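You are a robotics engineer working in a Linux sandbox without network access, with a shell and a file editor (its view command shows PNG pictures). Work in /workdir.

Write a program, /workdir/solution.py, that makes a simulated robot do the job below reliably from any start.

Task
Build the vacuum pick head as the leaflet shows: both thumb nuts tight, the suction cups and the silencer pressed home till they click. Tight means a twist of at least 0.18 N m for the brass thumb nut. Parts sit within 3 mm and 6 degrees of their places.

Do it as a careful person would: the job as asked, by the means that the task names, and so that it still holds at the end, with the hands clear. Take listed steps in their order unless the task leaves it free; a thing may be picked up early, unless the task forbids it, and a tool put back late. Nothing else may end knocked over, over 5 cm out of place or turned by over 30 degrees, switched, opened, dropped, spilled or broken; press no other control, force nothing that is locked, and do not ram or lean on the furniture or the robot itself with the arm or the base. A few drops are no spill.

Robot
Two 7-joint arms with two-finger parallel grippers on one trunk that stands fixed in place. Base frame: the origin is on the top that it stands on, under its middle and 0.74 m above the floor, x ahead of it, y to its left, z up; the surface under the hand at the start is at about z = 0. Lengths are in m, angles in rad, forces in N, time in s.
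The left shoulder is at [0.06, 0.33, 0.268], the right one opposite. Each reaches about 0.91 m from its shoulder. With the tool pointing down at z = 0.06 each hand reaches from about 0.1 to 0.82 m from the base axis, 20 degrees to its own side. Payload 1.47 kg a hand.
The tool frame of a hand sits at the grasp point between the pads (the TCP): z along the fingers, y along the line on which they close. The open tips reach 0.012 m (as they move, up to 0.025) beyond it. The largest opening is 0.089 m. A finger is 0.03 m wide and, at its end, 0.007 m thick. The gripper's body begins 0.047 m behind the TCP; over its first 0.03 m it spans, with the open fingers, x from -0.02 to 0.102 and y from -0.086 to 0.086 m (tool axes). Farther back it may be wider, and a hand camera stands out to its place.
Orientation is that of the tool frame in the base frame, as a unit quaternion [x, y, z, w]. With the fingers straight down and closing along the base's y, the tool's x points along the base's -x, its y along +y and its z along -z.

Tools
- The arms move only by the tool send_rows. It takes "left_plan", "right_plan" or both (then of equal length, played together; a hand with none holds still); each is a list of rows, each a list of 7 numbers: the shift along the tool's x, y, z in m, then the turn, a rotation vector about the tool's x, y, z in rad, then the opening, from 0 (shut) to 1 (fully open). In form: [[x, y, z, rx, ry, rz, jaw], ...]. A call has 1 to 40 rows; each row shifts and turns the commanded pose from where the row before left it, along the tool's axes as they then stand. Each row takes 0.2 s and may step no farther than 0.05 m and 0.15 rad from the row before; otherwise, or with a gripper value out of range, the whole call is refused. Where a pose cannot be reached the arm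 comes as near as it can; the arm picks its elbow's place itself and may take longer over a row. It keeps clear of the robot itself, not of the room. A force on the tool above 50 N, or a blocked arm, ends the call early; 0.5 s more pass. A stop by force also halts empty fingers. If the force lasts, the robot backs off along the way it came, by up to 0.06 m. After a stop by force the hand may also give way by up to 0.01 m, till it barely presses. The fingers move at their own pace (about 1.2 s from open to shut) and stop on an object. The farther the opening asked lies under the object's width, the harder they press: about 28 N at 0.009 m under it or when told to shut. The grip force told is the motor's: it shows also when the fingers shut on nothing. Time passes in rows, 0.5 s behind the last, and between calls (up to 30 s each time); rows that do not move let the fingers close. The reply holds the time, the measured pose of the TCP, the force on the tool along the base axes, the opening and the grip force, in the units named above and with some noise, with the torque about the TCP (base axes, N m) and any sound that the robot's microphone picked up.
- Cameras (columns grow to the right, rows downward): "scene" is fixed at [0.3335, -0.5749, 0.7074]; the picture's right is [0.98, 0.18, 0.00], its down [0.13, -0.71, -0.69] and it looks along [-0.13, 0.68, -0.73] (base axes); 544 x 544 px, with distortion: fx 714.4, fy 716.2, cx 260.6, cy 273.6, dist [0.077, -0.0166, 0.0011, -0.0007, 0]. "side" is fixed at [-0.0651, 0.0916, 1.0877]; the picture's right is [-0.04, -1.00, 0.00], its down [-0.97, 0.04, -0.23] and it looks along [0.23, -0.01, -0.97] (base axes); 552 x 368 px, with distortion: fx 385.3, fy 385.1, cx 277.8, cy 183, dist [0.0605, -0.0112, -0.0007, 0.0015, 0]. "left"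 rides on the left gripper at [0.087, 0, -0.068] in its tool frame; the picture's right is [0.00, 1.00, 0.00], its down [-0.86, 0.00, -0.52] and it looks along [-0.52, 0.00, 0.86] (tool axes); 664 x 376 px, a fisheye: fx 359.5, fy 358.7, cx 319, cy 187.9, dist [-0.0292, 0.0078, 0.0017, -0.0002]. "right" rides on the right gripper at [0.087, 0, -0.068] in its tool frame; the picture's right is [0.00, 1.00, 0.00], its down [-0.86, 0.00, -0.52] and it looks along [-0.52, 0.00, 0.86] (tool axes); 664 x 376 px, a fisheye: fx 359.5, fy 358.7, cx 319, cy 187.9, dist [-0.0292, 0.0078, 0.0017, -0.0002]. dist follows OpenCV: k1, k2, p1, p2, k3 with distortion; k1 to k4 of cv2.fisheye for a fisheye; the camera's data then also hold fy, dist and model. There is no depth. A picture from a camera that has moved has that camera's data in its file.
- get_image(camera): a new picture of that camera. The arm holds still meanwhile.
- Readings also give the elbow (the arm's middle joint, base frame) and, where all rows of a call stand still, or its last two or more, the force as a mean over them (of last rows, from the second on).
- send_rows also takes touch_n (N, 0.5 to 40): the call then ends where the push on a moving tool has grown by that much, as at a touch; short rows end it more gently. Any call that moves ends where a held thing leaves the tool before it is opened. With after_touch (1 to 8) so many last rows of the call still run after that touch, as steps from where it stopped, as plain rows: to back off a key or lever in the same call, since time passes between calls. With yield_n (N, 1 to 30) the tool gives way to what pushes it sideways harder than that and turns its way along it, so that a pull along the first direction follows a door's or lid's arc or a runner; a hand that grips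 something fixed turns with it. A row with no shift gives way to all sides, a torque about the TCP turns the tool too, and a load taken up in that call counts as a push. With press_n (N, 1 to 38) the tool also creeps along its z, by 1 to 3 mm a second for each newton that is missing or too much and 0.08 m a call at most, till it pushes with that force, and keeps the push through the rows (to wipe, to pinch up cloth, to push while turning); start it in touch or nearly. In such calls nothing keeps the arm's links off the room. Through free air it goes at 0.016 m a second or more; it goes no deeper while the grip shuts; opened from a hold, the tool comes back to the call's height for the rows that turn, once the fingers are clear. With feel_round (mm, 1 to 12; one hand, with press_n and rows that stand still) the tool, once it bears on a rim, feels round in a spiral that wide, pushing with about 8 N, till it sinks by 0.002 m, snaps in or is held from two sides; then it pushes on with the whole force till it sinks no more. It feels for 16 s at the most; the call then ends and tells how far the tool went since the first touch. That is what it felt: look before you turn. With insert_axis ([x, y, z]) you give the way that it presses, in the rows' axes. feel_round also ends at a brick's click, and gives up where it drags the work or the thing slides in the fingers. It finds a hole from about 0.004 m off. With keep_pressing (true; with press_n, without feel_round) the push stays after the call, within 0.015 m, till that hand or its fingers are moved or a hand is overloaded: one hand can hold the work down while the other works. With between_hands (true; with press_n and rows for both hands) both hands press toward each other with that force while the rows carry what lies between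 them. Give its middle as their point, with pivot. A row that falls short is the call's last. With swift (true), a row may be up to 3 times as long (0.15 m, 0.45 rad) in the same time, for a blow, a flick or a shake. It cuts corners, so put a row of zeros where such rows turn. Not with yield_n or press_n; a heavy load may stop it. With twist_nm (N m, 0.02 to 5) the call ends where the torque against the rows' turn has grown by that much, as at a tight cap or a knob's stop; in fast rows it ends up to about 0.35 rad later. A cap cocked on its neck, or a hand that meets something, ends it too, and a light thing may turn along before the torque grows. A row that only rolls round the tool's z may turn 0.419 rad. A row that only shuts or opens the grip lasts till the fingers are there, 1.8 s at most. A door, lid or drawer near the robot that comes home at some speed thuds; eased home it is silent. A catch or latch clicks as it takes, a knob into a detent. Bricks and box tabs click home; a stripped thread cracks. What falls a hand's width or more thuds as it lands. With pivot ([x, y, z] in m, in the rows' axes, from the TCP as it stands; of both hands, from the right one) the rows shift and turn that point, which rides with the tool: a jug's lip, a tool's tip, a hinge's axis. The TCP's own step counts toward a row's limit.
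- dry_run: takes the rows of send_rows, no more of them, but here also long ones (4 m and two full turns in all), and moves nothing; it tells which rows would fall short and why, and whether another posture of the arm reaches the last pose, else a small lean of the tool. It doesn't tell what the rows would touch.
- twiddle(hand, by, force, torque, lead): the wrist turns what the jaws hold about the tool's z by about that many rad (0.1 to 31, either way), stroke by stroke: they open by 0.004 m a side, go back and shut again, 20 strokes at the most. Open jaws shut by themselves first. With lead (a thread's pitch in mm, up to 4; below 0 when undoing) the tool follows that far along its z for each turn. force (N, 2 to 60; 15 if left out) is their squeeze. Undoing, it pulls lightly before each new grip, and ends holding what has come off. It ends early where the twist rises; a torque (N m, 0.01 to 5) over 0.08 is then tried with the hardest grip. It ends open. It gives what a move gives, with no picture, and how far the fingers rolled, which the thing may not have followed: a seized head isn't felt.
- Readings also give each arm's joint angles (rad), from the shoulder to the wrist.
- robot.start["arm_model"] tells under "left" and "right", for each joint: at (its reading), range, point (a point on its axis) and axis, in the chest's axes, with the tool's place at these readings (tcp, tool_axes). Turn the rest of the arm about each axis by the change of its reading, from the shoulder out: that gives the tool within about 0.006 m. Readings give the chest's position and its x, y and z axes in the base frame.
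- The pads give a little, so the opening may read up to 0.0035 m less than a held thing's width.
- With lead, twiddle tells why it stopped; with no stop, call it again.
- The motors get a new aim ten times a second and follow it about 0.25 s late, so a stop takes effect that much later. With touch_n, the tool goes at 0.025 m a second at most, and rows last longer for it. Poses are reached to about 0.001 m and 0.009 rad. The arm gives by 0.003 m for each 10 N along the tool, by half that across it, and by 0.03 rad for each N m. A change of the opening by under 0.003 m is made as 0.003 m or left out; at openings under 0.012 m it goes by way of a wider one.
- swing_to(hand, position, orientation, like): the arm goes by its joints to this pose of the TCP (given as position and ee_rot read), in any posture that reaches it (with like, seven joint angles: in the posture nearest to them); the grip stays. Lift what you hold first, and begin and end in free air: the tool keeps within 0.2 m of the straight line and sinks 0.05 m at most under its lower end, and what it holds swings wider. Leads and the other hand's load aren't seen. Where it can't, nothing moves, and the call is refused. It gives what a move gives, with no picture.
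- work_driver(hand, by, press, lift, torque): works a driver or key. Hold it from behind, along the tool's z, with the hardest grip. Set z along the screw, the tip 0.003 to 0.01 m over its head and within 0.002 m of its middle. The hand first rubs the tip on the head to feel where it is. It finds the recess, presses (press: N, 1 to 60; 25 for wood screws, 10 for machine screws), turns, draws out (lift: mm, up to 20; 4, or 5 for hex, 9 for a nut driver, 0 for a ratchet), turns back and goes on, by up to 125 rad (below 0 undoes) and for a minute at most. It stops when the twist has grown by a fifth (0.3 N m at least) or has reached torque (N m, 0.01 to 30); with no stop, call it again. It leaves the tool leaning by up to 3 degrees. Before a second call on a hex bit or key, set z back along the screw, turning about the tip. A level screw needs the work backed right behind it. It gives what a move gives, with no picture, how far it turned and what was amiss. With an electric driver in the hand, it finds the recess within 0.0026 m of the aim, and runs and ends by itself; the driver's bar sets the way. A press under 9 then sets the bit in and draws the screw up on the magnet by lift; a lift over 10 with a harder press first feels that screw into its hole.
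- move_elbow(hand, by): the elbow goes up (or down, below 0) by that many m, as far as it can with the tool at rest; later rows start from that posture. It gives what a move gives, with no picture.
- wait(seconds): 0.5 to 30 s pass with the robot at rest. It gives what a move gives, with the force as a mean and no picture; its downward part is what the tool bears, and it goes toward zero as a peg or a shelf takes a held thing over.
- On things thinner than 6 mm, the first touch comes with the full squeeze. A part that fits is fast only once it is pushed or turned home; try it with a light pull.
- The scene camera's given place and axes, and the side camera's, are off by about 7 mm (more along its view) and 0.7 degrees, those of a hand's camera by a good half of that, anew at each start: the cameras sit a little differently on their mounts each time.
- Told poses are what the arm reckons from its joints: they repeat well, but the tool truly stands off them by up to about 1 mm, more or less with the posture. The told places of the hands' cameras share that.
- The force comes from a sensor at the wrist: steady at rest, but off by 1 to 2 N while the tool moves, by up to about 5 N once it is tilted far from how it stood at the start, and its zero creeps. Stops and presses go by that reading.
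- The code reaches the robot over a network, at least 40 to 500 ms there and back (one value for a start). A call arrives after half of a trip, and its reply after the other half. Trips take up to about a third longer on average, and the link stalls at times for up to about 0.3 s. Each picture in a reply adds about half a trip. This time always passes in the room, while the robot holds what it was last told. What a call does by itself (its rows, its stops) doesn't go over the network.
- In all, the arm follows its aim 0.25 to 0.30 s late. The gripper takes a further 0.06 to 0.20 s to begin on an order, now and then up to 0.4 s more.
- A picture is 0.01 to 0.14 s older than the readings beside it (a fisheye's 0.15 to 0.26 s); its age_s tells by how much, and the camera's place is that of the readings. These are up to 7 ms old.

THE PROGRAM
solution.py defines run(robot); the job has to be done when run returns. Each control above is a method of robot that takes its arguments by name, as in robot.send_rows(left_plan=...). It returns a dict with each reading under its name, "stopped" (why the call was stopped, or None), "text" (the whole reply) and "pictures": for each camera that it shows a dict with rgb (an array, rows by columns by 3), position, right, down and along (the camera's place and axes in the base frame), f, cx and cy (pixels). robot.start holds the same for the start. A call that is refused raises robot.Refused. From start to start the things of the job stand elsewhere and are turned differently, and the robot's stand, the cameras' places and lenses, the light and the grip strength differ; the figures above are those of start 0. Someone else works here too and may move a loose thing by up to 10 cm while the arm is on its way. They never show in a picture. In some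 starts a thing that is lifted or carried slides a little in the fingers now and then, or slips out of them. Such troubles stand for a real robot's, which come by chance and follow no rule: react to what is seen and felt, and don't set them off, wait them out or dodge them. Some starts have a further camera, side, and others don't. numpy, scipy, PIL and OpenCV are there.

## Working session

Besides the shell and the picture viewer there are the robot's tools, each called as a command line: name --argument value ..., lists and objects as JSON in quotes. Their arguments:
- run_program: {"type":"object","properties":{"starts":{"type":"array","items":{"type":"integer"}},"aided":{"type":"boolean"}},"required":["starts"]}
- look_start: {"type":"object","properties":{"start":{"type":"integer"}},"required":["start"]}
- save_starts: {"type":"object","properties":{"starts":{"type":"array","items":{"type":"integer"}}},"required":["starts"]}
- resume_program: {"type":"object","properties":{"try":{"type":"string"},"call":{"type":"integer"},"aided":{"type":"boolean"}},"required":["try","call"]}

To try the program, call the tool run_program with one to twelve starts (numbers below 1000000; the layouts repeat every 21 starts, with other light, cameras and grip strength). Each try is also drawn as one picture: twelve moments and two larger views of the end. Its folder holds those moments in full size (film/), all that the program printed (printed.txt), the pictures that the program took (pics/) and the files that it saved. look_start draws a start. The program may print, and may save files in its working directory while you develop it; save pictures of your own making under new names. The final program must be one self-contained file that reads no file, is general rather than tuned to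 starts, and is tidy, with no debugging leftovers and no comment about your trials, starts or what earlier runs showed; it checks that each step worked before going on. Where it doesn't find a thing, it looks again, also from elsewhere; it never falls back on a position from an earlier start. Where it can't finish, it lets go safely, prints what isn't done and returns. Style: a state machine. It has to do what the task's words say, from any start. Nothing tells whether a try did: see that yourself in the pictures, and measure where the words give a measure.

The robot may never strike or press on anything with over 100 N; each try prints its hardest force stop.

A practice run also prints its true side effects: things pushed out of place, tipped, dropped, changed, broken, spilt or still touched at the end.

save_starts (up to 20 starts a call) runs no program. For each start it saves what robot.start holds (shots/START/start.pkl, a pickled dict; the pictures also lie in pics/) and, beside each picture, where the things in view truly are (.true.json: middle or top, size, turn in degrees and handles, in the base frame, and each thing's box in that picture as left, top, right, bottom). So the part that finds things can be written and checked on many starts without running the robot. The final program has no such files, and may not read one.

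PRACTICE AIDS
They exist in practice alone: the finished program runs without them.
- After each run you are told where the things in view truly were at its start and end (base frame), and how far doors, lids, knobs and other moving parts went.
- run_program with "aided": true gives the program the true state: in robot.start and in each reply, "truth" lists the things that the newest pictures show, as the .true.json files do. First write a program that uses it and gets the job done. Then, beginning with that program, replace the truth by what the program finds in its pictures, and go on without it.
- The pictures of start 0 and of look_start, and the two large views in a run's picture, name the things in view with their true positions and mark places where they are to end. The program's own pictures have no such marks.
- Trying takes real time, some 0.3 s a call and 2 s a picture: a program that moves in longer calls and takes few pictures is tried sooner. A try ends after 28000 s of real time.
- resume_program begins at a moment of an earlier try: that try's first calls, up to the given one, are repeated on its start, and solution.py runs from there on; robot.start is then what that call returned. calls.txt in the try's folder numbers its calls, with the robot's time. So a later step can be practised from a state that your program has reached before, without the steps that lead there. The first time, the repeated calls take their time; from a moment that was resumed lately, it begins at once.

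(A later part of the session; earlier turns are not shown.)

```bash
cd /workdir; cat dev/f_job.py
```

```text
# ----------------------------------------------------------------- the job

SURVEY_STOPS = [(64, 0.014), (11, 0.03), (-42, 0.06), (-95, WIDEST)]  # headings, and openings for calibrating
LEAD, TIGHT = 0.00125, 0.3  # of the studs' thread, and the twist given to the nuts
PUSH = {CUP: 24, SILENCER: 26}
MOST_TROUBLES, MOST_STEPS = 14, 160  # for each seat


class State(enum.Enum):
    SURVEY = enum.auto()    # look over the whole table and calibrate the hand cameras
    CHOOSE = enum.auto()    # decide on the next errand
    SEARCH = enum.auto()    # look elsewhere for a part that is missing
    APPROACH = enum.auto()  # hover over the errand's part and look at it
    GRASP = enum.auto()
    CARRY = enum.auto()     # bring the part over its target and look at both
    SET_DOWN = enum.auto()
    INSERT = enum.auto()
    PRESS = enum.auto()
    SCREW = enum.auto()
    RELEASE = enum.auto()   # let go, back off and see whether the part stays
    RECOVER = enum.auto()
    FINISH = enum.auto()
    END = enum.auto()


class Job:
    """The state machine. One arm works at a time; the other one is parked."""

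    def __init__(self, robot):
        self.arms = {hand: Arm(robot, hand) for hand in HANDS}
        self.arm = self.arms["right"]
        self.world = self.planner = self.errand = self.view = None
        self.todo = list(SEATS)
        self.holding = False
        self.way_out = []  # poses that lead the hand from its work back into free air
        self.leads = {}    # for each missing kind, the places that have yet to be looked at
        self.troubles = self.steps = self.tries = 0

    def run(self):
        state = State.SURVEY
        while state is not State.END:
            self.steps += 1
            if self.troubles > MOST_TROUBLES or self.steps > MOST_STEPS:
                state = State.FINISH
            try:
                state = getattr(self, state.name.lower())()
            except Trouble as trouble:
                print(f"{state.name}: {trouble}")
                self.troubles += 1
                state = State.END if state is State.FINISH else State.RECOVER
        print("Not done: " + ", ".join(seat.name for seat in self.todo) if self.todo else "The pick head is built.")

    # What the states share.

    @property
    def manifold(self):
        return next(iter(self.world.of_kind(MANIFOLD)), None)

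    def snapshot(self, arm):
        """A picture with the pose, the opening and the parts of the robot that go with it."""
        picture, other = arm.picture(), self.arms[OTHER[arm.hand]]
        own = arm_at(arm.hand, arm.joints)[1][BEAD_LINK < 3]
        return picture, arm.tool, arm.opening, np.vstack([FIXED_BEADS, arm_beads(other.hand, other.joints), own])

    def look(self):
        arm, errand = self.arm, self.errand
        self.view = View(*self.snapshot(arm), arm.mount, arm.tint)
        if self.holding:
            errand.thing.frame = arm.tool @ errand.hold
            found = fit_held(self.view, errand.thing)
            if found.quality > 0.5:
                errand.thing.frame, errand.hold = found.frame, inverse(arm.tool) @ found.frame
        self.world.look(self.view, [errand.thing] * self.holding)

    def travel(self, hand, tool):
        if hand != self.arm.hand:
            self.travel(self.arm.hand, parked(self.arm.hand))
            self.arm = self.planner.arm = self.arms[hand]
        load = place_beads(self.errand.hold, self.errand.thing.beads()) if self.holding else NO_LOAD
        self.arm.travel(self.planner.space(hand, self.world.things), tool, load)

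    def descend(self, way, goal):
        """Go down to a goal by some poses, if the arm can; the same poses will lead it out again."""
        if not self.arm.reaches([*way, goal]):
            self.blame(goal, "the arm cannot go all the way down")
        self.way_out = way[::-1]
        self.arm.move(*way)

    def back_off(self):
        way, self.way_out = [tool for tool in self.way_out if tool[2, 3] > self.arm.aim[2, 3] + 0.001], []
        if way:
            self.arm.move(*way)

    def blame(self, tool, why):
        """Give up on a tool pose, so that the planner prefers others."""
        self.planner.failures.append((self.arm.hand, tool))
        raise Trouble(why)

    def check_grip(self):
        if not self.arm.grips(self.errand.thing.kind):
            raise Trouble(f"the {self.errand.thing.kind.name} is not in the fingers")

    def short_of(self, height):
        """How far the held part's underside is above a height."""
        return self.arm.tool[2, 3] - self.errand.place[2, 3] + self.errand.seat.home - height

    def lacking(self):
        """The kinds of which fewer are known than the job still needs, the most urgent first."""
        fitted = self.manifold.fitted if self.manifold else {}
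        needed = [MANIFOLD] + [seat.kind for seat in self.todo if seat not in fitted]
        return [kind for kind in dict.fromkeys(needed) if len(self.world.of_kind(kind)) < needed.count(kind)]

    # The states. Each returns the next one.

    def survey(self):
        for arm in self.arms.values():
            arm.move(shifted(arm.aim, max(HIGH - arm.aim[2, 3], 0.001) * UP))
        self.arm, other = sorted(self.arms.values(), key=lambda arm: arm.joints[0])
        views = []
        for arm, idle, stops in ((other, self.arm, SURVEY_STOPS), (self.arm, other, SURVEY_STOPS[::-1])):
            idle.travel(Space(idle.hand, [], arm.joints), parked(idle.hand))
            shots = []
            for heading, opening in stops:
                tool = around_base(arm.hand, 0.33, rad(heading + 7 * self.troubles), HIGH, rad(12))
                arm.travel(Space(arm.hand, [], idle.joints), tool)
                arm.grip(opening)
                shots.append(self.snapshot(arm))
            arm.tint = table_colour([shot[0] for shot in shots])
            seen = [View(*shot, MOUNT, arm.tint) for shot in shots]
            arm.mount = calibrate(seen)
            for view in seen:
                view.aim(arm.mount)
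            views += seen
        self.world = World(views)
        self.planner = Planner(self.world, self.arm)
        return State.CHOOSE

    def choose(self):
        if not self.todo:
            return State.FINISH
        self.leads = {kind: self.leads.get(kind) for kind in self.lacking()}
        if any(leads != [] for leads in self.leads.values()):
            return State.SEARCH
        seat, manifold = self.todo[0], self.manifold
        if not manifold or not (seat in manifold.fitted or self.world.of_kind(seat.kind)):
            print(f"No {seat.kind.name if manifold else MANIFOLD.name} is to be found.")
            return State.FINISH
        self.errand = self.planner.bedding(manifold, self.todo) or self.planner.toward(seat, manifold)
        hover = withdrawn(self.errand.pick)
        if not (self.view and self.errand.hand == self.arm.hand and alike(hover, self.view.tool)):
            return State.APPROACH
        if not self.errand.thing.fresh:
            self.blame(self.errand.pick, f"the {self.errand.thing.kind.name} does not show clearly")
        return State.GRASP

    def search(self):
        kind = next(kind for kind, leads in self.leads.items() if leads != [])
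        leads = self.leads[kind] = self.leads[kind] or self.planner.leads(kind)
        while leads:
            point, far = leads[0]
            vantage = self.planner.vantage(point, far)
            leads[:] = [(other, span) for other, span in leads if span != far or np.linalg.norm(other - point) > 0.05]
            if vantage:
                self.travel(*vantage)
                self.arm.grip(WIDEST)
                self.look()
                points = np.array([point] + [other for other, _ in leads])
                shown = self.view.shows(points, Solids.of(self.world.of_kind(*FLAT_KINDS)))[1:]
                leads[:] = [(other, span) for (other, span), seen in zip(leads, shown)
                            if not seen or np.linalg.norm(other - self.view.eye) > span + 0.16]
                break
        return State.CHOOSE

    def approach(self):
        self.travel(self.errand.hand, withdrawn(self.errand.pick))
        self.arm.grip(self.errand.opening)
        self.look()
        return State.CHOOSE

    def grasp(self):
        arm, errand = self.arm, self.errand
        pick, kind = errand.pick, errand.thing.kind
        arm.grip(errand.opening)
        self.descend([withdrawn(pick), withdrawn(pick, 0), withdrawn(pick, 0, BACK / 2)], pick)
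        if arm.feel(pick, 4) and distance(arm.tool, pick) > 0.002:
            self.blame(pick, f"the fingers met something above the {kind.name}")
        arm.grip(0)
        if not arm.grips(kind):
            self.blame(pick, f"the fingers shut on {arm.opening:.4f} m instead of the {kind.name}")
        errand.hold = shifted(errand.hold, carry(inverse(arm.tool), pick[:3, 3]) * [1, 0, 1])
        self.holding, self.tries, arm.clicked = True, 0, False
        if errand.thing not in self.world.things:
            height = self.manifold.fitted.pop(errand.seat)
            errand.target = shifted(arm.aim @ errand.hold, (errand.seat.home - height) * UP)
            return State.INSERT
        self.world.things.remove(errand.thing)
        self.way_out = [withdrawn(pick, RISE if pick[2, 3] > 0.05 else LIFT, 0), withdrawn(pick)]
        self.back_off()
        self.check_grip()
        return State.CARRY

    def carry(self):
        self.tries += 1
        if self.tries > 4 and self.errand.seat:
            self.errand = self.planner.renewed(replace(self.errand, seat=None, target=None), self.manifold)
        planned = self.errand.place
        self.travel(self.errand.hand, self.planner.lookout(self.errand))
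        self.check_grip()
        self.look()
        self.errand = errand = self.planner.renewed(self.errand, self.manifold)
        if not alike(errand.place, planned):
            return State.CARRY
        if errand.seat and not self.manifold.fresh:
            self.blame(planned, "the manifold does not show clearly")
        return State.INSERT if errand.seat else State.SET_DOWN

    def set_down(self):
        place = self.errand.place
        self.descend([withdrawn(place), withdrawn(place, LIFT, 0), withdrawn(place, 0.008, 0)], place)
        self.check_grip()
        self.arm.feel(shifted(place, -0.003 * UP), 3, 0.002)
        if self.arm.tool[2, 3] > place[2, 3] + 0.006:
            self.errand.target = None
            self.blame(place, f"the {self.errand.thing.kind.name} met something above the table")
        return State.RELEASE

    def insert(self):
        arm, seat, place = self.arm, self.errand.seat, self.errand.place
        sunk = shifted(place, (seat.sunk - seat.home) * UP)
        if self.short_of(seat.entry) > 0.01:
            entry = withdrawn(place, seat.entry - seat.home + 0.004, 0)
            self.descend([withdrawn(place), withdrawn(place, RISE, 0), entry], sunk)
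        self.way_out = [withdrawn(place, RISE, 0), withdrawn(place)]
        self.check_grip()
        if self.short_of(seat.sunk) > 0:
            arm.feel(shifted(sunk, -0.002 * UP), 3, 0.002)
        if seat.kind is not CUP and self.short_of(seat.sunk) > 0.0015:
            arm.press(8, feeling=True)
        self.check_grip()
        if seat.kind is not CUP and self.short_of(seat.sunk) > 0.002:
            self.blame(place, f"the {seat.kind.name} stays {1000 * self.short_of(seat.sunk):.1f} mm too high")
        return State.SCREW if seat.kind is NUT else State.PRESS if seat.kind in PUSH else State.RELEASE

    def press(self):
        arm, seat = self.arm, self.errand.seat
        arm.press(PUSH[seat.kind], feeling=seat.kind is CUP)
        if not arm.clicked and self.short_of(seat.home) < 0.004:
            arm.press(PUSH[seat.kind] + 8, feeling=False)
        if not arm.clicked and not arm.feel(shifted(arm.aim, 0.005 * UP), 4, 0.0005):
            self.blame(self.errand.place, f"the {seat.kind.name} did not click and comes off")
        return State.RELEASE

    def screw(self):
        arm, errand, seat = self.arm, self.errand, self.errand.seat
        first, last = self.planner.stroke(arm, errand.opening)
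        free_turn = 2 * np.pi * self.short_of(seat.home) / LEAD
        lowest, turned = errand.place[2, 3], 0.0
        self.holding, self.way_out = False, [withdrawn(errand.place)]
        self.manifold.fitted[seat] = seat.sunk
        while turned < free_turn + 20:
            start, angle = arm.wrist, last - arm.wrist
            lead = np.clip(2 * np.pi * (arm.aim[2, 3] - lowest) / max(angle, 0.1), 0, LEAD)
            stopped = angle > 0.1 and arm.roll(angle, 0.4 if turned + angle < free_turn - 3 else 0.2, lead, twist_nm=0.12)
            turned += arm.wrist - start
            for _ in range(10 * stopped):
                if arm.torque[2] > TIGHT:
                    break
                arm.roll(0.05, 0.025)
            self.manifold.fitted[seat] = max(seat.home, seat.sunk - LEAD * turned / (2 * np.pi))
            if stopped and arm.torque[2] > 0.8 * TIGHT:
                return State.RELEASE
            arm.grip(NUT.width + 0.009)
            arm.roll(first - arm.wrist, 0.41)
            arm.grip(0)
            self.check_grip()
        raise Trouble("the thumb nut does not draw tight")

    def release(self):
        arm, errand, manifold = self.arm, self.errand, self.manifold
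        thing, seat = errand.thing, errand.seat
        self.holding, self.way_out = False, [withdrawn(arm.aim, 0), withdrawn(arm.aim)]
        if seat:
            manifold.fitted[seat] = seat.home
        else:
            thing.frame = stance(replace(thing, frame=errand.target)) if aslant(thing) else errand.target
            self.world.things.append(thing)
        arm.grip(errand.opening)
        self.back_off()
        self.look()
        if seat:
            self.world.check_seat(self.view, manifold, seat)
            if abs(manifold.fitted.get(seat, 1) - seat.home) > 0.003:
                raise Trouble(f"the {seat.kind.name} does not show in its place")
            manifold.fitted[seat] = seat.home
            self.todo.remove(seat)
            self.troubles = self.steps = 0
            self.planner.failures.clear()
        return State.CHOOSE

    def recover(self):
        arm = self.arm
        arm.call("wait", seconds=0.5)
        if not self.planner:
            return State.SURVEY
        if self.holding and not arm.grips(self.errand.thing.kind):
            self.holding = False
            self.errand.thing.frame = arm.tool @ self.errand.hold
            self.world.lose(self.errand.thing)
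        if not self.holding and arm.width == 0:
            arm.grip(max(self.errand.opening, arm.opening + 0.007))
        self.back_off()
        if self.holding:
            self.errand = self.planner.renewed(self.errand, self.manifold)
            return State.CARRY
        self.look()
        return State.CHOOSE

    def finish(self):
        arm = self.arm
        if self.holding:
            start = arm.aim
            arm.feel(shifted(start, -min(start[2, 3], 0.15) * UP), 3)
            self.holding, self.way_out = False, [withdrawn(arm.aim, 0), withdrawn(arm.aim)]
        if arm.width == 0:
            arm.grip(arm.opening + 0.01)
        self.back_off()
        if self.planner:
            self.travel(arm.hand, parked(arm.hand))
        return State.END


def run(robot):
    Job(robot).run()
```

```bash
cd /workdir; cat dev/c_sight.py
```

```text
# ------------------------------------------------------------------- sight

MOUNT = np.array([[0, -.8559, -.51716, .08657], [1, 0, 0, 0], [0, -.51716, .8559, -.0683], [0, 0, 0, 1]])
TABLE_GREEN = np.array([0.72, 1.0, 0.84])
CHANNELS = {"pale": (1, 0, 0), "dark": (0, -1, 0), "blue": (-.5, -.5, 1), "gold": (1, -.6, -.4)}
COMPASS = circle(0, 1.0, 0.0, 20)[:, :2]
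COARSE = 4  # pixels for each cell of a coarse picture


def table_colour(pictures):
    """The table's colour in one camera: the greenest large part of its pictures."""
    pixels = np.vstack([picture["rgb"][::8, ::8].reshape(-1, 3) for picture in pictures]) + 1.0
    pixels = pixels[pixels[:, 1] > np.percentile(pixels[:, 1], 30)]
    greenness = np.log(pixels) @ [-1, 2, -1]
    return np.median(pixels[greenness > 0.8 * np.percentile(greenness, 85)], axis=0)


class View:
    """A hand camera's picture, balanced on the table's green, with what the robot itself hides."""

    def __init__(self, picture, tool, opening, robot_beads, mount, table):
        self.focal = np.array([picture["f"], picture["fy"]])
        self.centre = np.array([picture["cx"], picture["cy"]])
        self.bend = np.r_[picture["dist"][3::-1], 1.0]
        self.size = np.array(picture["rgb"].shape[1::-1])
        self.tool, self.opening, self.robot_beads = tool, opening, robot_beads
        self.aim(mount)
        self.balance(cv2.GaussianBlur(picture["rgb"].astype(np.float32), (0, 0), 0.7), table)

    def aim(self, mount):
        self.frame = self.tool @ mount
        self.into, self.eye = inverse(self.frame), self.frame[:3, 3]
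        cells = [np.arange((COARSE - 1) / 2, size, COARSE) for size in self.size]
        self.coarse_rays = self.rays(np.stack(np.meshgrid(*cells), -1))
        self.cover = np.full(self.size[::-1], np.inf, np.float32)
        fingers = place_beads(self.tool, finger_beads(self.opening))
        for spheres, in_front in ((self.robot_beads, False), (fingers, True)):
            far = np.linalg.norm(spheres[:, :3] - self.eye, axis=1)
            spots, ahead = self.project(spheres[:, :3]), carry(self.into, spheres[:, :3])[:, 2] / far
            for n in np.argsort(-far):
                if ahead[n] > 0.2:
                    radius = self.focal[0] * spheres[n, 3] / far[n] * (1.3 - 0.25 * ahead[n]) + 3
                    cv2.circle(self.cover, spots[n].round().astype(int), int(radius),
                               0.0 if in_front else far[n] - 0.3 * spheres[n, 3], -1)

    def balance(self, rgb, table):
        """Scale the colours so that the table has its known green, and sort the pixels by colour."""
        coarse = (cv2.resize(rgb, self.coarse_rays.shape[1::-1], interpolation=cv2.INTER_AREA) + 1) / table
        alike = np.linalg.norm(np.log(coarse / coarse[..., 1:2]), axis=-1) < 0.08
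        light = np.median(np.r_[coarse[alike, 1], np.ones(200)])
        self.rgb = rgb * np.float32(TABLE_GREEN / table / light)
        red, green, blue = np.moveaxis(cv2.GaussianBlur(self.rgb, (0, 0), 0.7) + np.float32(0.04), -1, 0)
        warm, cold = np.log(red / green / 0.73), np.log(blue / green / 0.845)
        plain = (warm > 0.13) & (warm < 0.65) & (np.abs(cold - 0.1) < 0.35)
        masks = {"table": (warm < 0.11) & (warm > -0.3) & (np.abs(cold) < 0.1) & (green > 0.3),
                 "blue": (cold - warm > 0.55) & (cold > 0.3),
                 "gold": (cold < -0.3) & (warm > 0.0) & (warm < 0.95),
                 "yellow": cold < -0.92,
                 "glare": (warm > 0.2) & (warm < 0.65) & (cold < 0.2) & (red > 1.2),
                 "red": warm > 0.95,
                 "pale": plain & (red > 0.95),
                 "dark": plain & (green < 0.75)}
        self.masks = {colour: mask.astype(np.uint8) for colour, mask in masks.items()}

    def project(self, points):
        seen = carry(self.into, points)
        aside = np.hypot(seen[..., 0], seen[..., 1]) + 1e-12
        angle = np.minimum(np.arctan2(aside, seen[..., 2]), 1.5)
        scale = angle * np.polyval(self.bend, angle ** 2) / aside
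        return seen[..., :2] * scale[..., None] * self.focal + self.centre

    def rays(self, spots):
        plane = (spots - self.centre) / self.focal
        angle = bent = np.linalg.norm(plane, axis=-1, keepdims=True)
        for _ in range(4):
            angle = bent / np.polyval(self.bend, angle ** 2)
        return np.concatenate([unit(plane) * np.sin(angle), np.cos(angle)], -1) @ self.frame[:3, :3].T

    def on_level(self, rays, z):
        return self.eye + rays * (self.eye[2] - z) / np.maximum(-rays[..., 2:], 0.05)

    @staticmethod
    def sample(image, spots, how=cv2.INTER_NEAREST):
        return cv2.remap(image, spots.astype(np.float32), None, how)

    def shows(self, points, solids):
        """Which points lie in the picture, hidden neither by the robot nor by these bodies."""
        spots, far = self.project(points), np.linalg.norm(points - self.eye, axis=-1)
        inside = np.all((spots > 4) & (spots < self.size - 5), axis=-1)
        return (inside & (self.sample(self.cover, spots[None])[0] > far)
                & (solids.depth(self.eye, unit(points - self.eye)) > far - 0.002))

    def outline(self, kind, frame):
        """Points on a kind's edges as they would show here, with outward directions and channels."""
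        out = []
        for rim in kind.rims:
            shown = dot(carry(inverse(frame), self.eye) - rim.points, rim.outward) > 0
            points = rim.points - np.outer(shown, rim.sink * UP)
            spots, ahead, beside = self.project(carry(frame, np.stack(
                [points, points + 1e-4 * rim.along, points + 1e-4 * rim.outward])))
            normals = unit(ahead - spots)[:, ::-1] * [1, -1]
            out.append((points, normals * np.sign(dot(normals, beside - spots))[:, None], rim.colour))
        for colour, cloud in kind.knobs:
            out.append((cloud[np.argmax(self.project(carry(frame, cloud)) @ COMPASS.T, 0)], COMPASS, colour))
        return (carry(frame, np.vstack([points for points, _, _ in out])),
                np.vstack([normals for _, normals, _ in out]),
                np.vstack([np.tile(CHANNELS[colour], (len(points), 1)) for points, _, colour in out]))

    def edges(self, spots, normals, channels, reach):
        """How far along each normal its channel falls most steeply, in pixels; nan where it doesn't."""
        steps = np.arange(-reach - 1.5, reach + 1.6, 0.5)
        lines, aside = spots[:, None] + steps[:, None] * normals[:, None], normals[:, None, ::-1] * [1, -1]
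        colours = sum(self.sample(self.rgb, lines + side * aside, cv2.INTER_LINEAR) for side in (-1, 0, 1))
        profile = dot(colours, channels[:, None]) / 3
        fall = profile[:, :-4] - profile[:, 4:]
        before, here, after, steps = fall[:, :-2], fall[:, 1:-1], fall[:, 2:], steps[3:-3]
        worth = (here >= before) * (here > after) * (here > 0.06) * here * np.exp(-(steps / reach) ** 2)
        best = np.arange(len(spots)), np.argmax(worth, axis=1)
        nudge = 0.25 * (before - after)[best] / np.minimum((before - 2 * here + after)[best], -1e-6)
        return np.where(worth[best] > 0, steps[best[1]] + nudge, np.nan)

    def stencil(self, cloud, origin=(0, 0), size=None):
        """The outline of a cloud of points, filled, in the picture or in a window of it."""
        image = np.zeros(self.size[::-1] if size is None else size, np.uint8)
        corners = np.round(8 * (self.project(cloud) - origin)).astype(np.int32)
        return cv2.fillConvexPoly(image, cv2.convexHull(corners), 1, shift=3)


@dataclass
class Fit:
    frame: np.ndarray
    quality: float  # share of the edge points in view that lie on an edge of the picture
    shown: float    # share of the edge points that are in view


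def fit(sights, frame, slack, reaches, others, hinge=None, close=1.2):
    """Move a frame till the members' edges in each (view, members) lie on those of the picture.

    It moves along and about the axes of hinge, about as far as slack says for each of the six.
    The shares count for the worse of the hinge's x and y, so that a bar's ends weigh as its sides do.
    """
    hinge = frame if hinge is None else hinge
    slack, moved, start = np.asarray(slack, float), np.zeros(6), inverse(hinge) @ frame
    for reach in reaches:
        matches = []
        for view, members in sights:
            for n, (kind, place) in enumerate(members):
                points, normals, channels = view.outline(kind, frame @ place)
                shown = view.shows(points, others + Solids([(k, frame @ p) for k, p in members[n + 1:]]))
                spots = view.project(points)
                goals = dot(spots, normals) + view.edges(spots, normals, channels, reach)
                matches.append((view, carry(start @ inverse(frame), points), normals, goals, shown))
        shown = np.concatenate([match[-1] for match in matches])
        if shown.sum() < 5:
            return Fit(frame, 0.0, 0.0)
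        for _ in range(3):
            slopes, misses = [], []
            for view, local, normals, goals, _ in matches:
                points = carry(pose(moved[:3], moved[3:]), local)
                reached = dot(view.project(carry(hinge, points + 1e-5 * np.eye(4, 3)[:, None])), normals)
                pull = (reached[:3] - reached[3]).T / 1e-5
                slopes.append(np.c_[pull, np.cross(points - moved[:3], pull)])
                misses.append(goals - reached[3])
            slopes, misses = np.vstack(slopes), np.nan_to_num(np.concatenate(misses), nan=1e3)
            trust = shown / (1 + (misses / (0.3 * reach)) ** 2) ** 2 / max(0.5 * reach, 1.0) ** 2
            weighted = (slopes * slack).T * trust
            moved += slack * np.linalg.solve(weighted @ (slopes * slack) + np.eye(6),
                                             weighted @ misses - moved / np.maximum(slack, 1e-9))
        frame = hinge @ pose(moved[:3], moved[3:]) @ start
    bearing = unit(slopes[:, :2]) ** 2
    return Fit(frame, np.min((shown & (np.abs(misses) < close)) @ bearing / (shown @ bearing + 0.3)),
               np.min(shown @ bearing / bearing.sum(axis=0)) * len(sights))


def fit_held(view, thing):
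    """Fit a part between the pads, which leave it free to slide and to pitch."""
    sideways = 0.0 if thing.kind.round else 1.0
    slack = (.003, .0005 * sideways, .002, 0, .04, .005 * sideways)
    return fit([(view, thing.members())], thing.frame, slack, (14, 7, 3, 2), Solids([]), view.tool, close=1.8)


def finger_edges(opening):
    """The edges of the dark fingers that their hand's camera sees against the table."""
    y, z = opening / 2 - 0.0001, tip(opening)
    lines = [((.0157, y + .003, z - .0011), (.0157, y + .0055, z - .0011), 4, UP),
             ((.0157, y + .007, z - .003), (.0157, y + .007, z - .015), 6, (0, 1, 0))]
    if opening > 0.045:
        lines += [((-.011, y, z - .00015), (.009, y, z - .00015), 6, (0, -1, 0)),
                  ((-.01445, y, z - .005), (-.01445, y, z - .025), 6, (0, -1, 0))]
    rims = [Rim("dark", np.linspace(a, b, count) * flip, unit(np.subtract(b, a)) * flip, flip * outward)
            for a, b, count, outward in lines for flip in np.array([[1, 1, 1], [1, -1, 1]])]
    return Kind("fingers", "dark", [block(0, 0, 0, 0, 0, 0)], rims)


def calibrate(views):
    """Where a camera truly sits on its hand, from views of the fingers at several openings."""
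    sights = []
    for view in views:
        view = copy.copy(view)
        view.tool = np.eye(4)
        view.aim(MOUNT)
        view.cover[:] = np.inf
        sights.append((view, [(finger_edges(view.opening), np.eye(4))]))
    starts = [pose(shift) for shift in itertools.product((-.004, 0, .004), repeat=3)]
    rough = max((fit(sights, start, [.005] * 3 + [0] * 3, (12, 6, 3), Solids([]), MOUNT) for start in starts),
                key=lambda found: found.quality)
    found = fit(sights, rough.frame, [.005] * 3 + [.01] * 3, (4, 2, 2), Solids([]), MOUNT)
    if found.quality < 0.5:
        raise Trouble("the fingers do not show where they should")
    return inverse(found.frame) @ MOUNT


# ------------------------------------------------------- finding flat things

CELL = 0.004
GRID = np.stack(np.meshgrid(np.arange(-0.36, 0.68, CELL), np.arange(-1.0, 1.0, CELL), indexing="ij"), -1)


def from_above(views, z, solids, colours):
    """For each cell of the grid at a height: the share of the views in which it has each colour."""
    shares, total = np.zeros((len(colours),) + GRID.shape[:2], np.float32), np.zeros(GRID.shape[:2])
    for view in views:
        span = 1.5 * view.eye[2]
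        window = tuple(slice(*np.clip((np.array([-span, span]) + at - first) / CELL, 0, 999).astype(int))
                       for at, first in zip(view.eye, GRID[0, 0]))
        points = np.dstack([GRID[window], np.full(total[window].shape, z)])
        spots, far = view.project(points), np.linalg.norm(points - view.eye, axis=-1)
        free = np.isinf(solids.depth(view.eye, view.coarse_rays)).astype(np.uint8)
        weight = view.sample(free, spots / COARSE - 0.4) * (view.sample(view.cover, spots) > far) / far ** 4
        total[window] += weight
        for share, colour in zip(shares, colours):
            share[window] += weight * view.sample(view.masks[colour], spots)
    return dict(zip(colours, shares / np.float32(total + 1e-9))), total > 0


def likely_places(thing, views, solids):
    """The frames at which a thing's coloured rectangles agree best with the views."""
    members = [(kind, place) for kind, place in thing.members() if kind.face]
    face = [(colour, x + place[0, 3], y, half_x, half_y) for kind, place in members
            for colour, x, y, half_x, half_y in kind.face if kind is thing.kind or colour not in (None, "table")]
    colours = sorted({colour for colour, *_ in face if colour})
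    level = 0.007 if thing.kind in (GASKET, PLATE) else 0.0
    shares, seen = from_above(views, level + max(kind.top + place[2, 3] for kind, place in members), solids, colours)
    if not seen.any():
        return []
    window = ndimage.find_objects(seen.astype(int))[0]
    layers = {colour: (share - shares[thing.kind.colour if colour == "table" else "table"])[window]
              for colour, share in shares.items()}
    for colour in {"blue", "gold"} & set(colours):
        layers[colour] = np.minimum(2 * cv2.dilate(shares[colour][window], np.ones((3, 3))), 1)
    span = int(max(np.hypot(abs(x) + half_x, abs(y) + half_y) for _, x, y, half_x, half_y in face) / CELL) + 1
    cells = np.dstack(np.mgrid[-span:span + 1, -span:span + 1]) * CELL
    yaws = rad(np.arange(0, 360 if thing.kind in (MANIFOLD, EASEL) else 180, 5))
    scores = []
    for yaw in yaws:
        local, paint = cells @ about(2, yaw)[:2, :2], np.full(cells.shape[:2], -1)
        for colour, x, y, half_x, half_y in face:
            inside = np.all(np.abs(local - [x, y]) <= [half_x, half_y], axis=-1)
            paint[inside] = colours.index(colour) if colour else -1
        kernels = [(colour, np.float32(paint == n)) for n, colour in enumerate(colours) if n in paint]
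        scores.append(sum(cv2.filter2D(layers[colour], -1, kernel / kernel.sum(), borderType=cv2.BORDER_CONSTANT)
                          for colour, kernel in kernels) / len(kernels))
    best, turn = np.max(scores, axis=0), np.argmax(scores, axis=0)
    out = []
    while len(out) < (14 if thing.kind is EASEL else 4) and best.max() > 0.25:
        cell = np.unravel_index(np.argmax(best), best.shape)
        out.append(flat(*GRID[window][cell], yaws[turn[cell]], level))
        best[np.linalg.norm(GRID[window] - GRID[window][cell], axis=-1) < 0.03] = -1
    return out


def fit_flat(thing, frame, views, others, reaches):
    """Fit a flat thing; one that may lie aslant is laid level if it nearly is."""
    sights, close = [(view, thing.members()) for view in views], 1.4 if len(views) == 1 else 2.2
    if thing.kind in (GASKET, PLATE) or (thing.kind is FILTER and frame[2, 3] > 0.004):
        found = fit(sights, frame, (.01, .01, .008, .25, .06, .06), reaches, others, close=close)
        level = min((0.0, REST.top), key=lambda z: abs(z - found.frame[2, 3]))
        if abs(found.frame[2, 3] - level) > 0.003 or found.frame[2, 2] < np.cos(0.05):
            return found
        frame, reaches = flat(*found.frame[:2, 3], yaw_of(found.frame), level), reaches[-2:]
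    elif frame[2, 2] > np.cos(0.05):
        frame = flat(*frame[:2, 3], yaw_of(frame), frame[2, 3] * (frame[2, 3] > 0.004))
    return fit(sights, frame, (.01, .01, .0005, .002, .002, .06), reaches, others, close=close)


# ------------------------------------------------------- finding round parts

ROUND_KINDS = {"gold": (NUT, SILENCER), "blue": (CUP,)}
ATTITUDES = [(0, 0.0)] + [(1, yaw) for yaw in rad(np.arange(0, 180, 20))]


def knob_stencil(view, members, colour):
    out = np.zeros(view.size[::-1], np.uint8)
    for kind, frame in members:
        for cloud in (cloud for knob_colour, cloud in kind.knobs if knob_colour == colour):
            out |= view.stencil(carry(frame, cloud))
    return out


def disc(radius):
    return cv2.getStructuringElement(cv2.MORPH_ELLIPSE, (2 * radius + 1,) * 2)


def best_round(view, kinds, spot, coloured, plain, members):
    """The round part that best covers the coloured pixels at a spot and spares the plain ones.

    It may stand or lie, on the table or on a member. With it come the shares of both that it covers.
    """
    ray, solids = view.rays(spot), Solids(members)
    reach = int(0.026 * view.focal[0] / np.linalg.norm(view.on_level(ray, 0.02) - view.eye)) + 3
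    window = spot + np.dstack(np.meshgrid(*[np.arange(-2 * reach, 2 * reach + 1)] * 2))
    depth = np.minimum(solids.depth(view.eye, view.rays(window)), view.sample(view.cover, window))
    coloured, plain, yellow = (view.sample(mask, window) for mask in (coloured, plain, view.masks["yellow"]))
    signs = coloured - np.float32(plain)
    yellow = yellow[2 * reach - 2:2 * reach + 3, 2 * reach - 2:2 * reach + 3].mean()
    supports = [(0.0, None)] + [(frame[2, 3] + kind.top, Solids([(kind, frame)])) for kind, frame in members]
    best = (0.0, None, 0.0, 1.0)
    for level, support in supports:
        if support and (level > 0.045 or support.distance(view.on_level(ray, level + 0.01)) > 0.025):
            continue
        shown = signs * (depth > np.linalg.norm(view.on_level(ray, level + 0.012) - view.eye) - 0.004)
        for kind, (quarters, yaw) in itertools.product(kinds, ATTITUDES):
            place = about(2, yaw) @ resting(kind, quarters)
            cloud = carry(place, kind.knobs[0][1])
            centre = cloud.mean(axis=0)
            inner = view.stencil(cloud - centre + view.on_level(ray, level + centre[2]),
                                 spot - reach, (2 * reach + 1,) * 2)
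            near, wide = cv2.dilate(inner, disc(1)), cv2.dilate(inner, disc(3))
            scores = (cv2.matchTemplate(np.maximum(shown, 0), np.float32(0.5 * inner + near - 0.5 * wide), cv2.TM_CCORR)
                      + cv2.matchTemplate(np.minimum(shown, 0), np.float32(inner), cv2.TM_CCORR))
            _, score, _, (column, row) = cv2.minMaxLoc(scores)
            score *= (1 - quarters * (0.25 if kind is NUT else 0.07)) * (0.96 if support else 1.0)
            score *= 1 - 0.3 * abs(yellow - (kind is SILENCER))
            foot = view.on_level(view.rays(spot + [column - reach, row - reach]), level + centre[2]) - centre
            thing = Thing(kind, shifted(place, foot))
            if (score > best[0] and solids.distance(thing.middle) > 0.003
                    and (not support or support.distance(foot) < 0.002)):
                covered = shown[row:row + 2 * reach + 1, column:column + 2 * reach + 1][inner > 0]
                best = (score, thing, np.mean(covered > 0), np.mean(covered < 0))
    return best[1:]


def round_parts(view, colour, mask, members):
    """The loose round parts that show in a colour's mask, besides the known members."""
    known = cv2.dilate(knob_stencil(view, members, colour), disc(2))
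    plain = 1 - cv2.dilate(view.masks["gold"] | view.masks["blue"] | mask, disc(1))
    coloured, found = mask * (1 - known), []
    untried = cv2.morphologyEx(coloured, cv2.MORPH_CLOSE, disc(1))
    for _ in range(14):
        _, thickness, _, spot = cv2.minMaxLoc(cv2.distanceTransform(untried, cv2.DIST_L2, 3))
        if thickness < 2.5:
            break
        cv2.circle(untried, spot, int(2 * thickness), 0, -1)
        thing, covered, bare = best_round(view, ROUND_KINDS[colour], np.array(spot, float), coloured, plain, members)
        if covered > 0.35 and bare < 0.25 * covered:
            edges = fit([(view, thing.members())], thing.frame, (.003, .003, 0, 0, 0, .3 * attitude(thing)), (4, 2),
                        Solids(members), stance(thing), close=1.5)
            thing.frame = edges.frame
            thing.seen_from = np.linalg.norm(thing.middle - view.eye) / min(covered + bare + 0.15, 1.0) ** 2
            if edges.quality > 0.3:
                thing.fresh = True
                found.append(thing)
                members = members + thing.placed()
                used = cv2.dilate(knob_stencil(view, thing.placed(), colour), disc(2)) > 0
                coloured[used] = untried[used] = 0
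    return found


def turned_over(thing):
    """A round part's frame if its ends are the other way about, with the same outline."""
    middle = thing.kind.knobs[0][1][:, 2]
    middle = (middle.min() + middle.max()) / 2 if attitude(thing) == 1 else thing.kind.top / 2
    return thing.frame @ lifted(middle) @ about(0, np.pi) @ lifted(-middle)


def looks_reversed(view, thing):
    """Whether a near view shows a cup's socket, or a silencer's stem, at the other end than thought."""
    def mean(image, points):
        return view.sample(image, view.project(carry(thing.frame, points))[None], cv2.INTER_LINEAR).mean()
    if np.linalg.norm(thing.middle - view.eye) > 0.3:
        return False
    if thing.kind is SILENCER and attitude(thing) == 1:
        stem, beyond = (mean(view.masks["table"], lathe(0, [(z, .002)])) for z in (.005, .046))
        return stem > beyond + 0.3
    if thing.kind is CUP:
        eye = unit(carry(inverse(thing.frame), view.eye))
        end, blue = CUP.top * (eye[2] > 0), np.ascontiguousarray(view.rgb[..., 2])
        shade = mean(blue, circle(0, .001, end)) / mean(blue, circle(0, .005, end))
        return abs(eye[2]) > 0.4 and (shade < 0.7 if end else shade > 0.9)
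    return False


# ------------------------------------------------------------ what is known

class World:
    """Where the table and the things on it were last seen."""

    def __init__(self, views):
        self.things, self.lost_at = [], {}
        shares, _ = from_above(views, 0.0, Solids([]), ["table"])
        green = ndimage.binary_opening(shares["table"] > 0.6, iterations=3)
        labels, _ = ndimage.label(green)
        sizes = np.bincount(labels[green])
        self.edges = ConvexHull(GRID[green & (sizes[labels] > 0.15 * sizes.max())]).equations
        self.missing = [Thing(kind, np.eye(4)) for kind in FLAT_KINDS]
        for thing in list(self.missing):
            self.search(thing, views, Solids.of(self.things))
        for view in views:
            self.note_round_parts(view, [])

    def of_kind(self, *kinds):
        return [thing for thing in self.things if thing.kind in kinds]

    def without(self, *things):
        return [thing for thing in self.things if thing not in things]

    def loose(self, *besides):
        """The parts other than the manifold."""
        return [thing for thing in self.without(*besides) if thing.kind in PARTS[1:]]

    def inland(self, points):
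        """How far points lie inside the table's edges."""
        return -np.max(points[..., :2] @ self.edges[:, :2].T + self.edges[:, 2], axis=-1)

    def lose(self, thing):
        """Note that a thing is not where its frame says."""
        self.things, self.lost_at[thing.kind] = self.without(thing), thing.middle * [1, 1, 0]
        if not thing.kind.round:
            self.missing.append(thing)

    def note(self, thing, frame, distance):
        thing.frame, thing.seen_from, thing.fresh = frame, distance, True
        self.things = self.without(thing) + [thing]
        self.missing = [other for other in self.missing if other is not thing]

    def look(self, view, held):
        """Bring all this up to date with a view; held is a list of what the hand carries."""
        for thing in self.things:
            thing.fresh = False
        for thing in self.of_kind(*FLAT_KINDS):
            self.track(thing, view, Solids.of(self.without(thing) + held))
        for thing in list(self.missing):
            self.search(thing, [view], Solids.of(self.things + held))
        self.note_round_parts(view, held)

    def track(self, thing, view, others):
        """Fit a flat thing where it was; if it has been moved, look for it all over the view."""
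        spheres = place_beads(thing.frame, thing.beads())
        skin = spheres[:, :3] + spheres[:, 3:] * UP
        skin, far = skin[view.shows(skin, others)], np.linalg.norm(thing.middle - view.eye)
        if len(skin) < 0.25 * len(spheres) or far > 0.5:
            return
        found = fit_flat(thing, thing.frame, [view], others, (10, 6, 3, 2))
        if found.quality > 0.6 and found.shown > 0.2:
            if far < max(0.3, thing.seen_from) or np.abs(found.frame - thing.frame)[:2, 3].max() > 0.008:
                self.note(thing, found.frame, far)
        elif view.sample(view.masks["table"], view.project(skin)[None]).mean() > 0.6:
            self.lose(thing)
        elif far < 0.3:
            self.search(thing, [view], others)

    def search(self, thing, views, others):
        """Look for a flat thing all over some views, and note it if it is there."""
        fits = [fit_flat(thing, frame, views, others, (12, 8, 4, 3))
                for frame in likely_places(thing, views, others)]
        fits = [found for found in fits if found.shown > 0.2 and others.distance(
            carry(found.frame, (0, 0, thing.kind.top)), 0.01) > -0.001 and self.inland(found.frame[:3, 3]) > -0.2]
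        best = max(fits, key=lambda found: found.quality, default=None)
        if best and best.quality > 0.55:
            self.note(thing, best.frame, 2 * min(np.linalg.norm(best.frame[:3, 3] - view.eye) for view in views))

    def note_round_parts(self, view, held):
        """Keep the round parts that are hidden here or known better, and find all others anew."""
        solids = Solids.of([thing for thing in self.things if not thing.kind.round] + held)
        ground, depth = view.on_level(view.coarse_rays, 0.012), solids.depth(view.eye, view.coarse_rays)
        far = np.linalg.norm(ground - view.eye, axis=-1)
        area, open_table = (cv2.resize(np.uint8(cells), view.size, interpolation=cv2.INTER_NEAREST) for cells in (
            (self.inland(ground) > -0.015) & (far < 0.7) & (depth > 0.7 * far),
            ndimage.binary_erosion(np.isinf(depth), iterations=2, border_value=1)))
        glare = view.masks["glare"] * open_table * np.isinf(view.cover)
        masks = {"gold": view.masks["gold"] | glare, "blue": view.masks["blue"]}
        doubtful = []
        for thing in self.of_kind(NUT, SILENCER, CUP):
            far = np.linalg.norm(thing.middle - view.eye)
            if far < 0.65 and view.shows(carry(thing.frame, thing.kind.knobs[0][1]), solids).mean() > 0.8:
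                inside = knob_stencil(view, thing.placed(), thing.kind.colour) > 0
                if masks[thing.kind.colour][inside].mean() < 0.3 or view.masks["table"][inside].mean() > 0.3:
                    self.lose(thing)
                elif far < max(1.2 * thing.seen_from, 0.3):
                    self.things.remove(thing)
                    doubtful.append(thing)
        for colour, mask in masks.items():
            members = [member for thing in self.things + held for member in thing.placed()]
            found = round_parts(view, colour, mask * area, members)
            for old in (thing for thing in doubtful if thing.kind.colour == colour):
                rivals = [new for new in found if new.fresh and np.linalg.norm(old.middle - new.middle) < 0.025]
                if all(new.seen_from > max(1.2 * old.seen_from, 0.3) for new in rivals):
                    found = [new for new in found if new not in rivals] + [old]
                for new in rivals:
                    if new.kind is old.kind and np.linalg.norm(old.middle - new.middle) < 0.009 \
                            and new.frame[:3, 2] @ old.frame[:3, 2] < -0.7:
                        new.frame = turned_over(new)
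            for thing in found:
                if thing.fresh and looks_reversed(view, thing):
                    thing.frame = turned_over(thing)
            self.things += found

    def check_seat(self, view, manifold, seat):
        """Measure how high the part on a seat stands, or strike it off if it is not there."""
        height = manifold.fitted.pop(seat)
        found = fit([(view, [(seat.kind, np.eye(4))])], manifold.frame @ lifted(height, seat.x),
                    (.001, .001, .005, 0, .02 * (not seat.kind.round), .005), (10, 5, 3, 2), Solids.of(self.things))
        place = inverse(manifold.frame) @ found.frame
        if found.quality > 0.4 and np.hypot(place[0, 3] - seat.x, place[1, 3]) < 0.003 and abs(place[2, 0]) < 0.025:
            manifold.fitted[seat] = place[2, 3]
        elif not seat.kind.round:
            self.things.append(Thing(seat.kind, found.frame))
```

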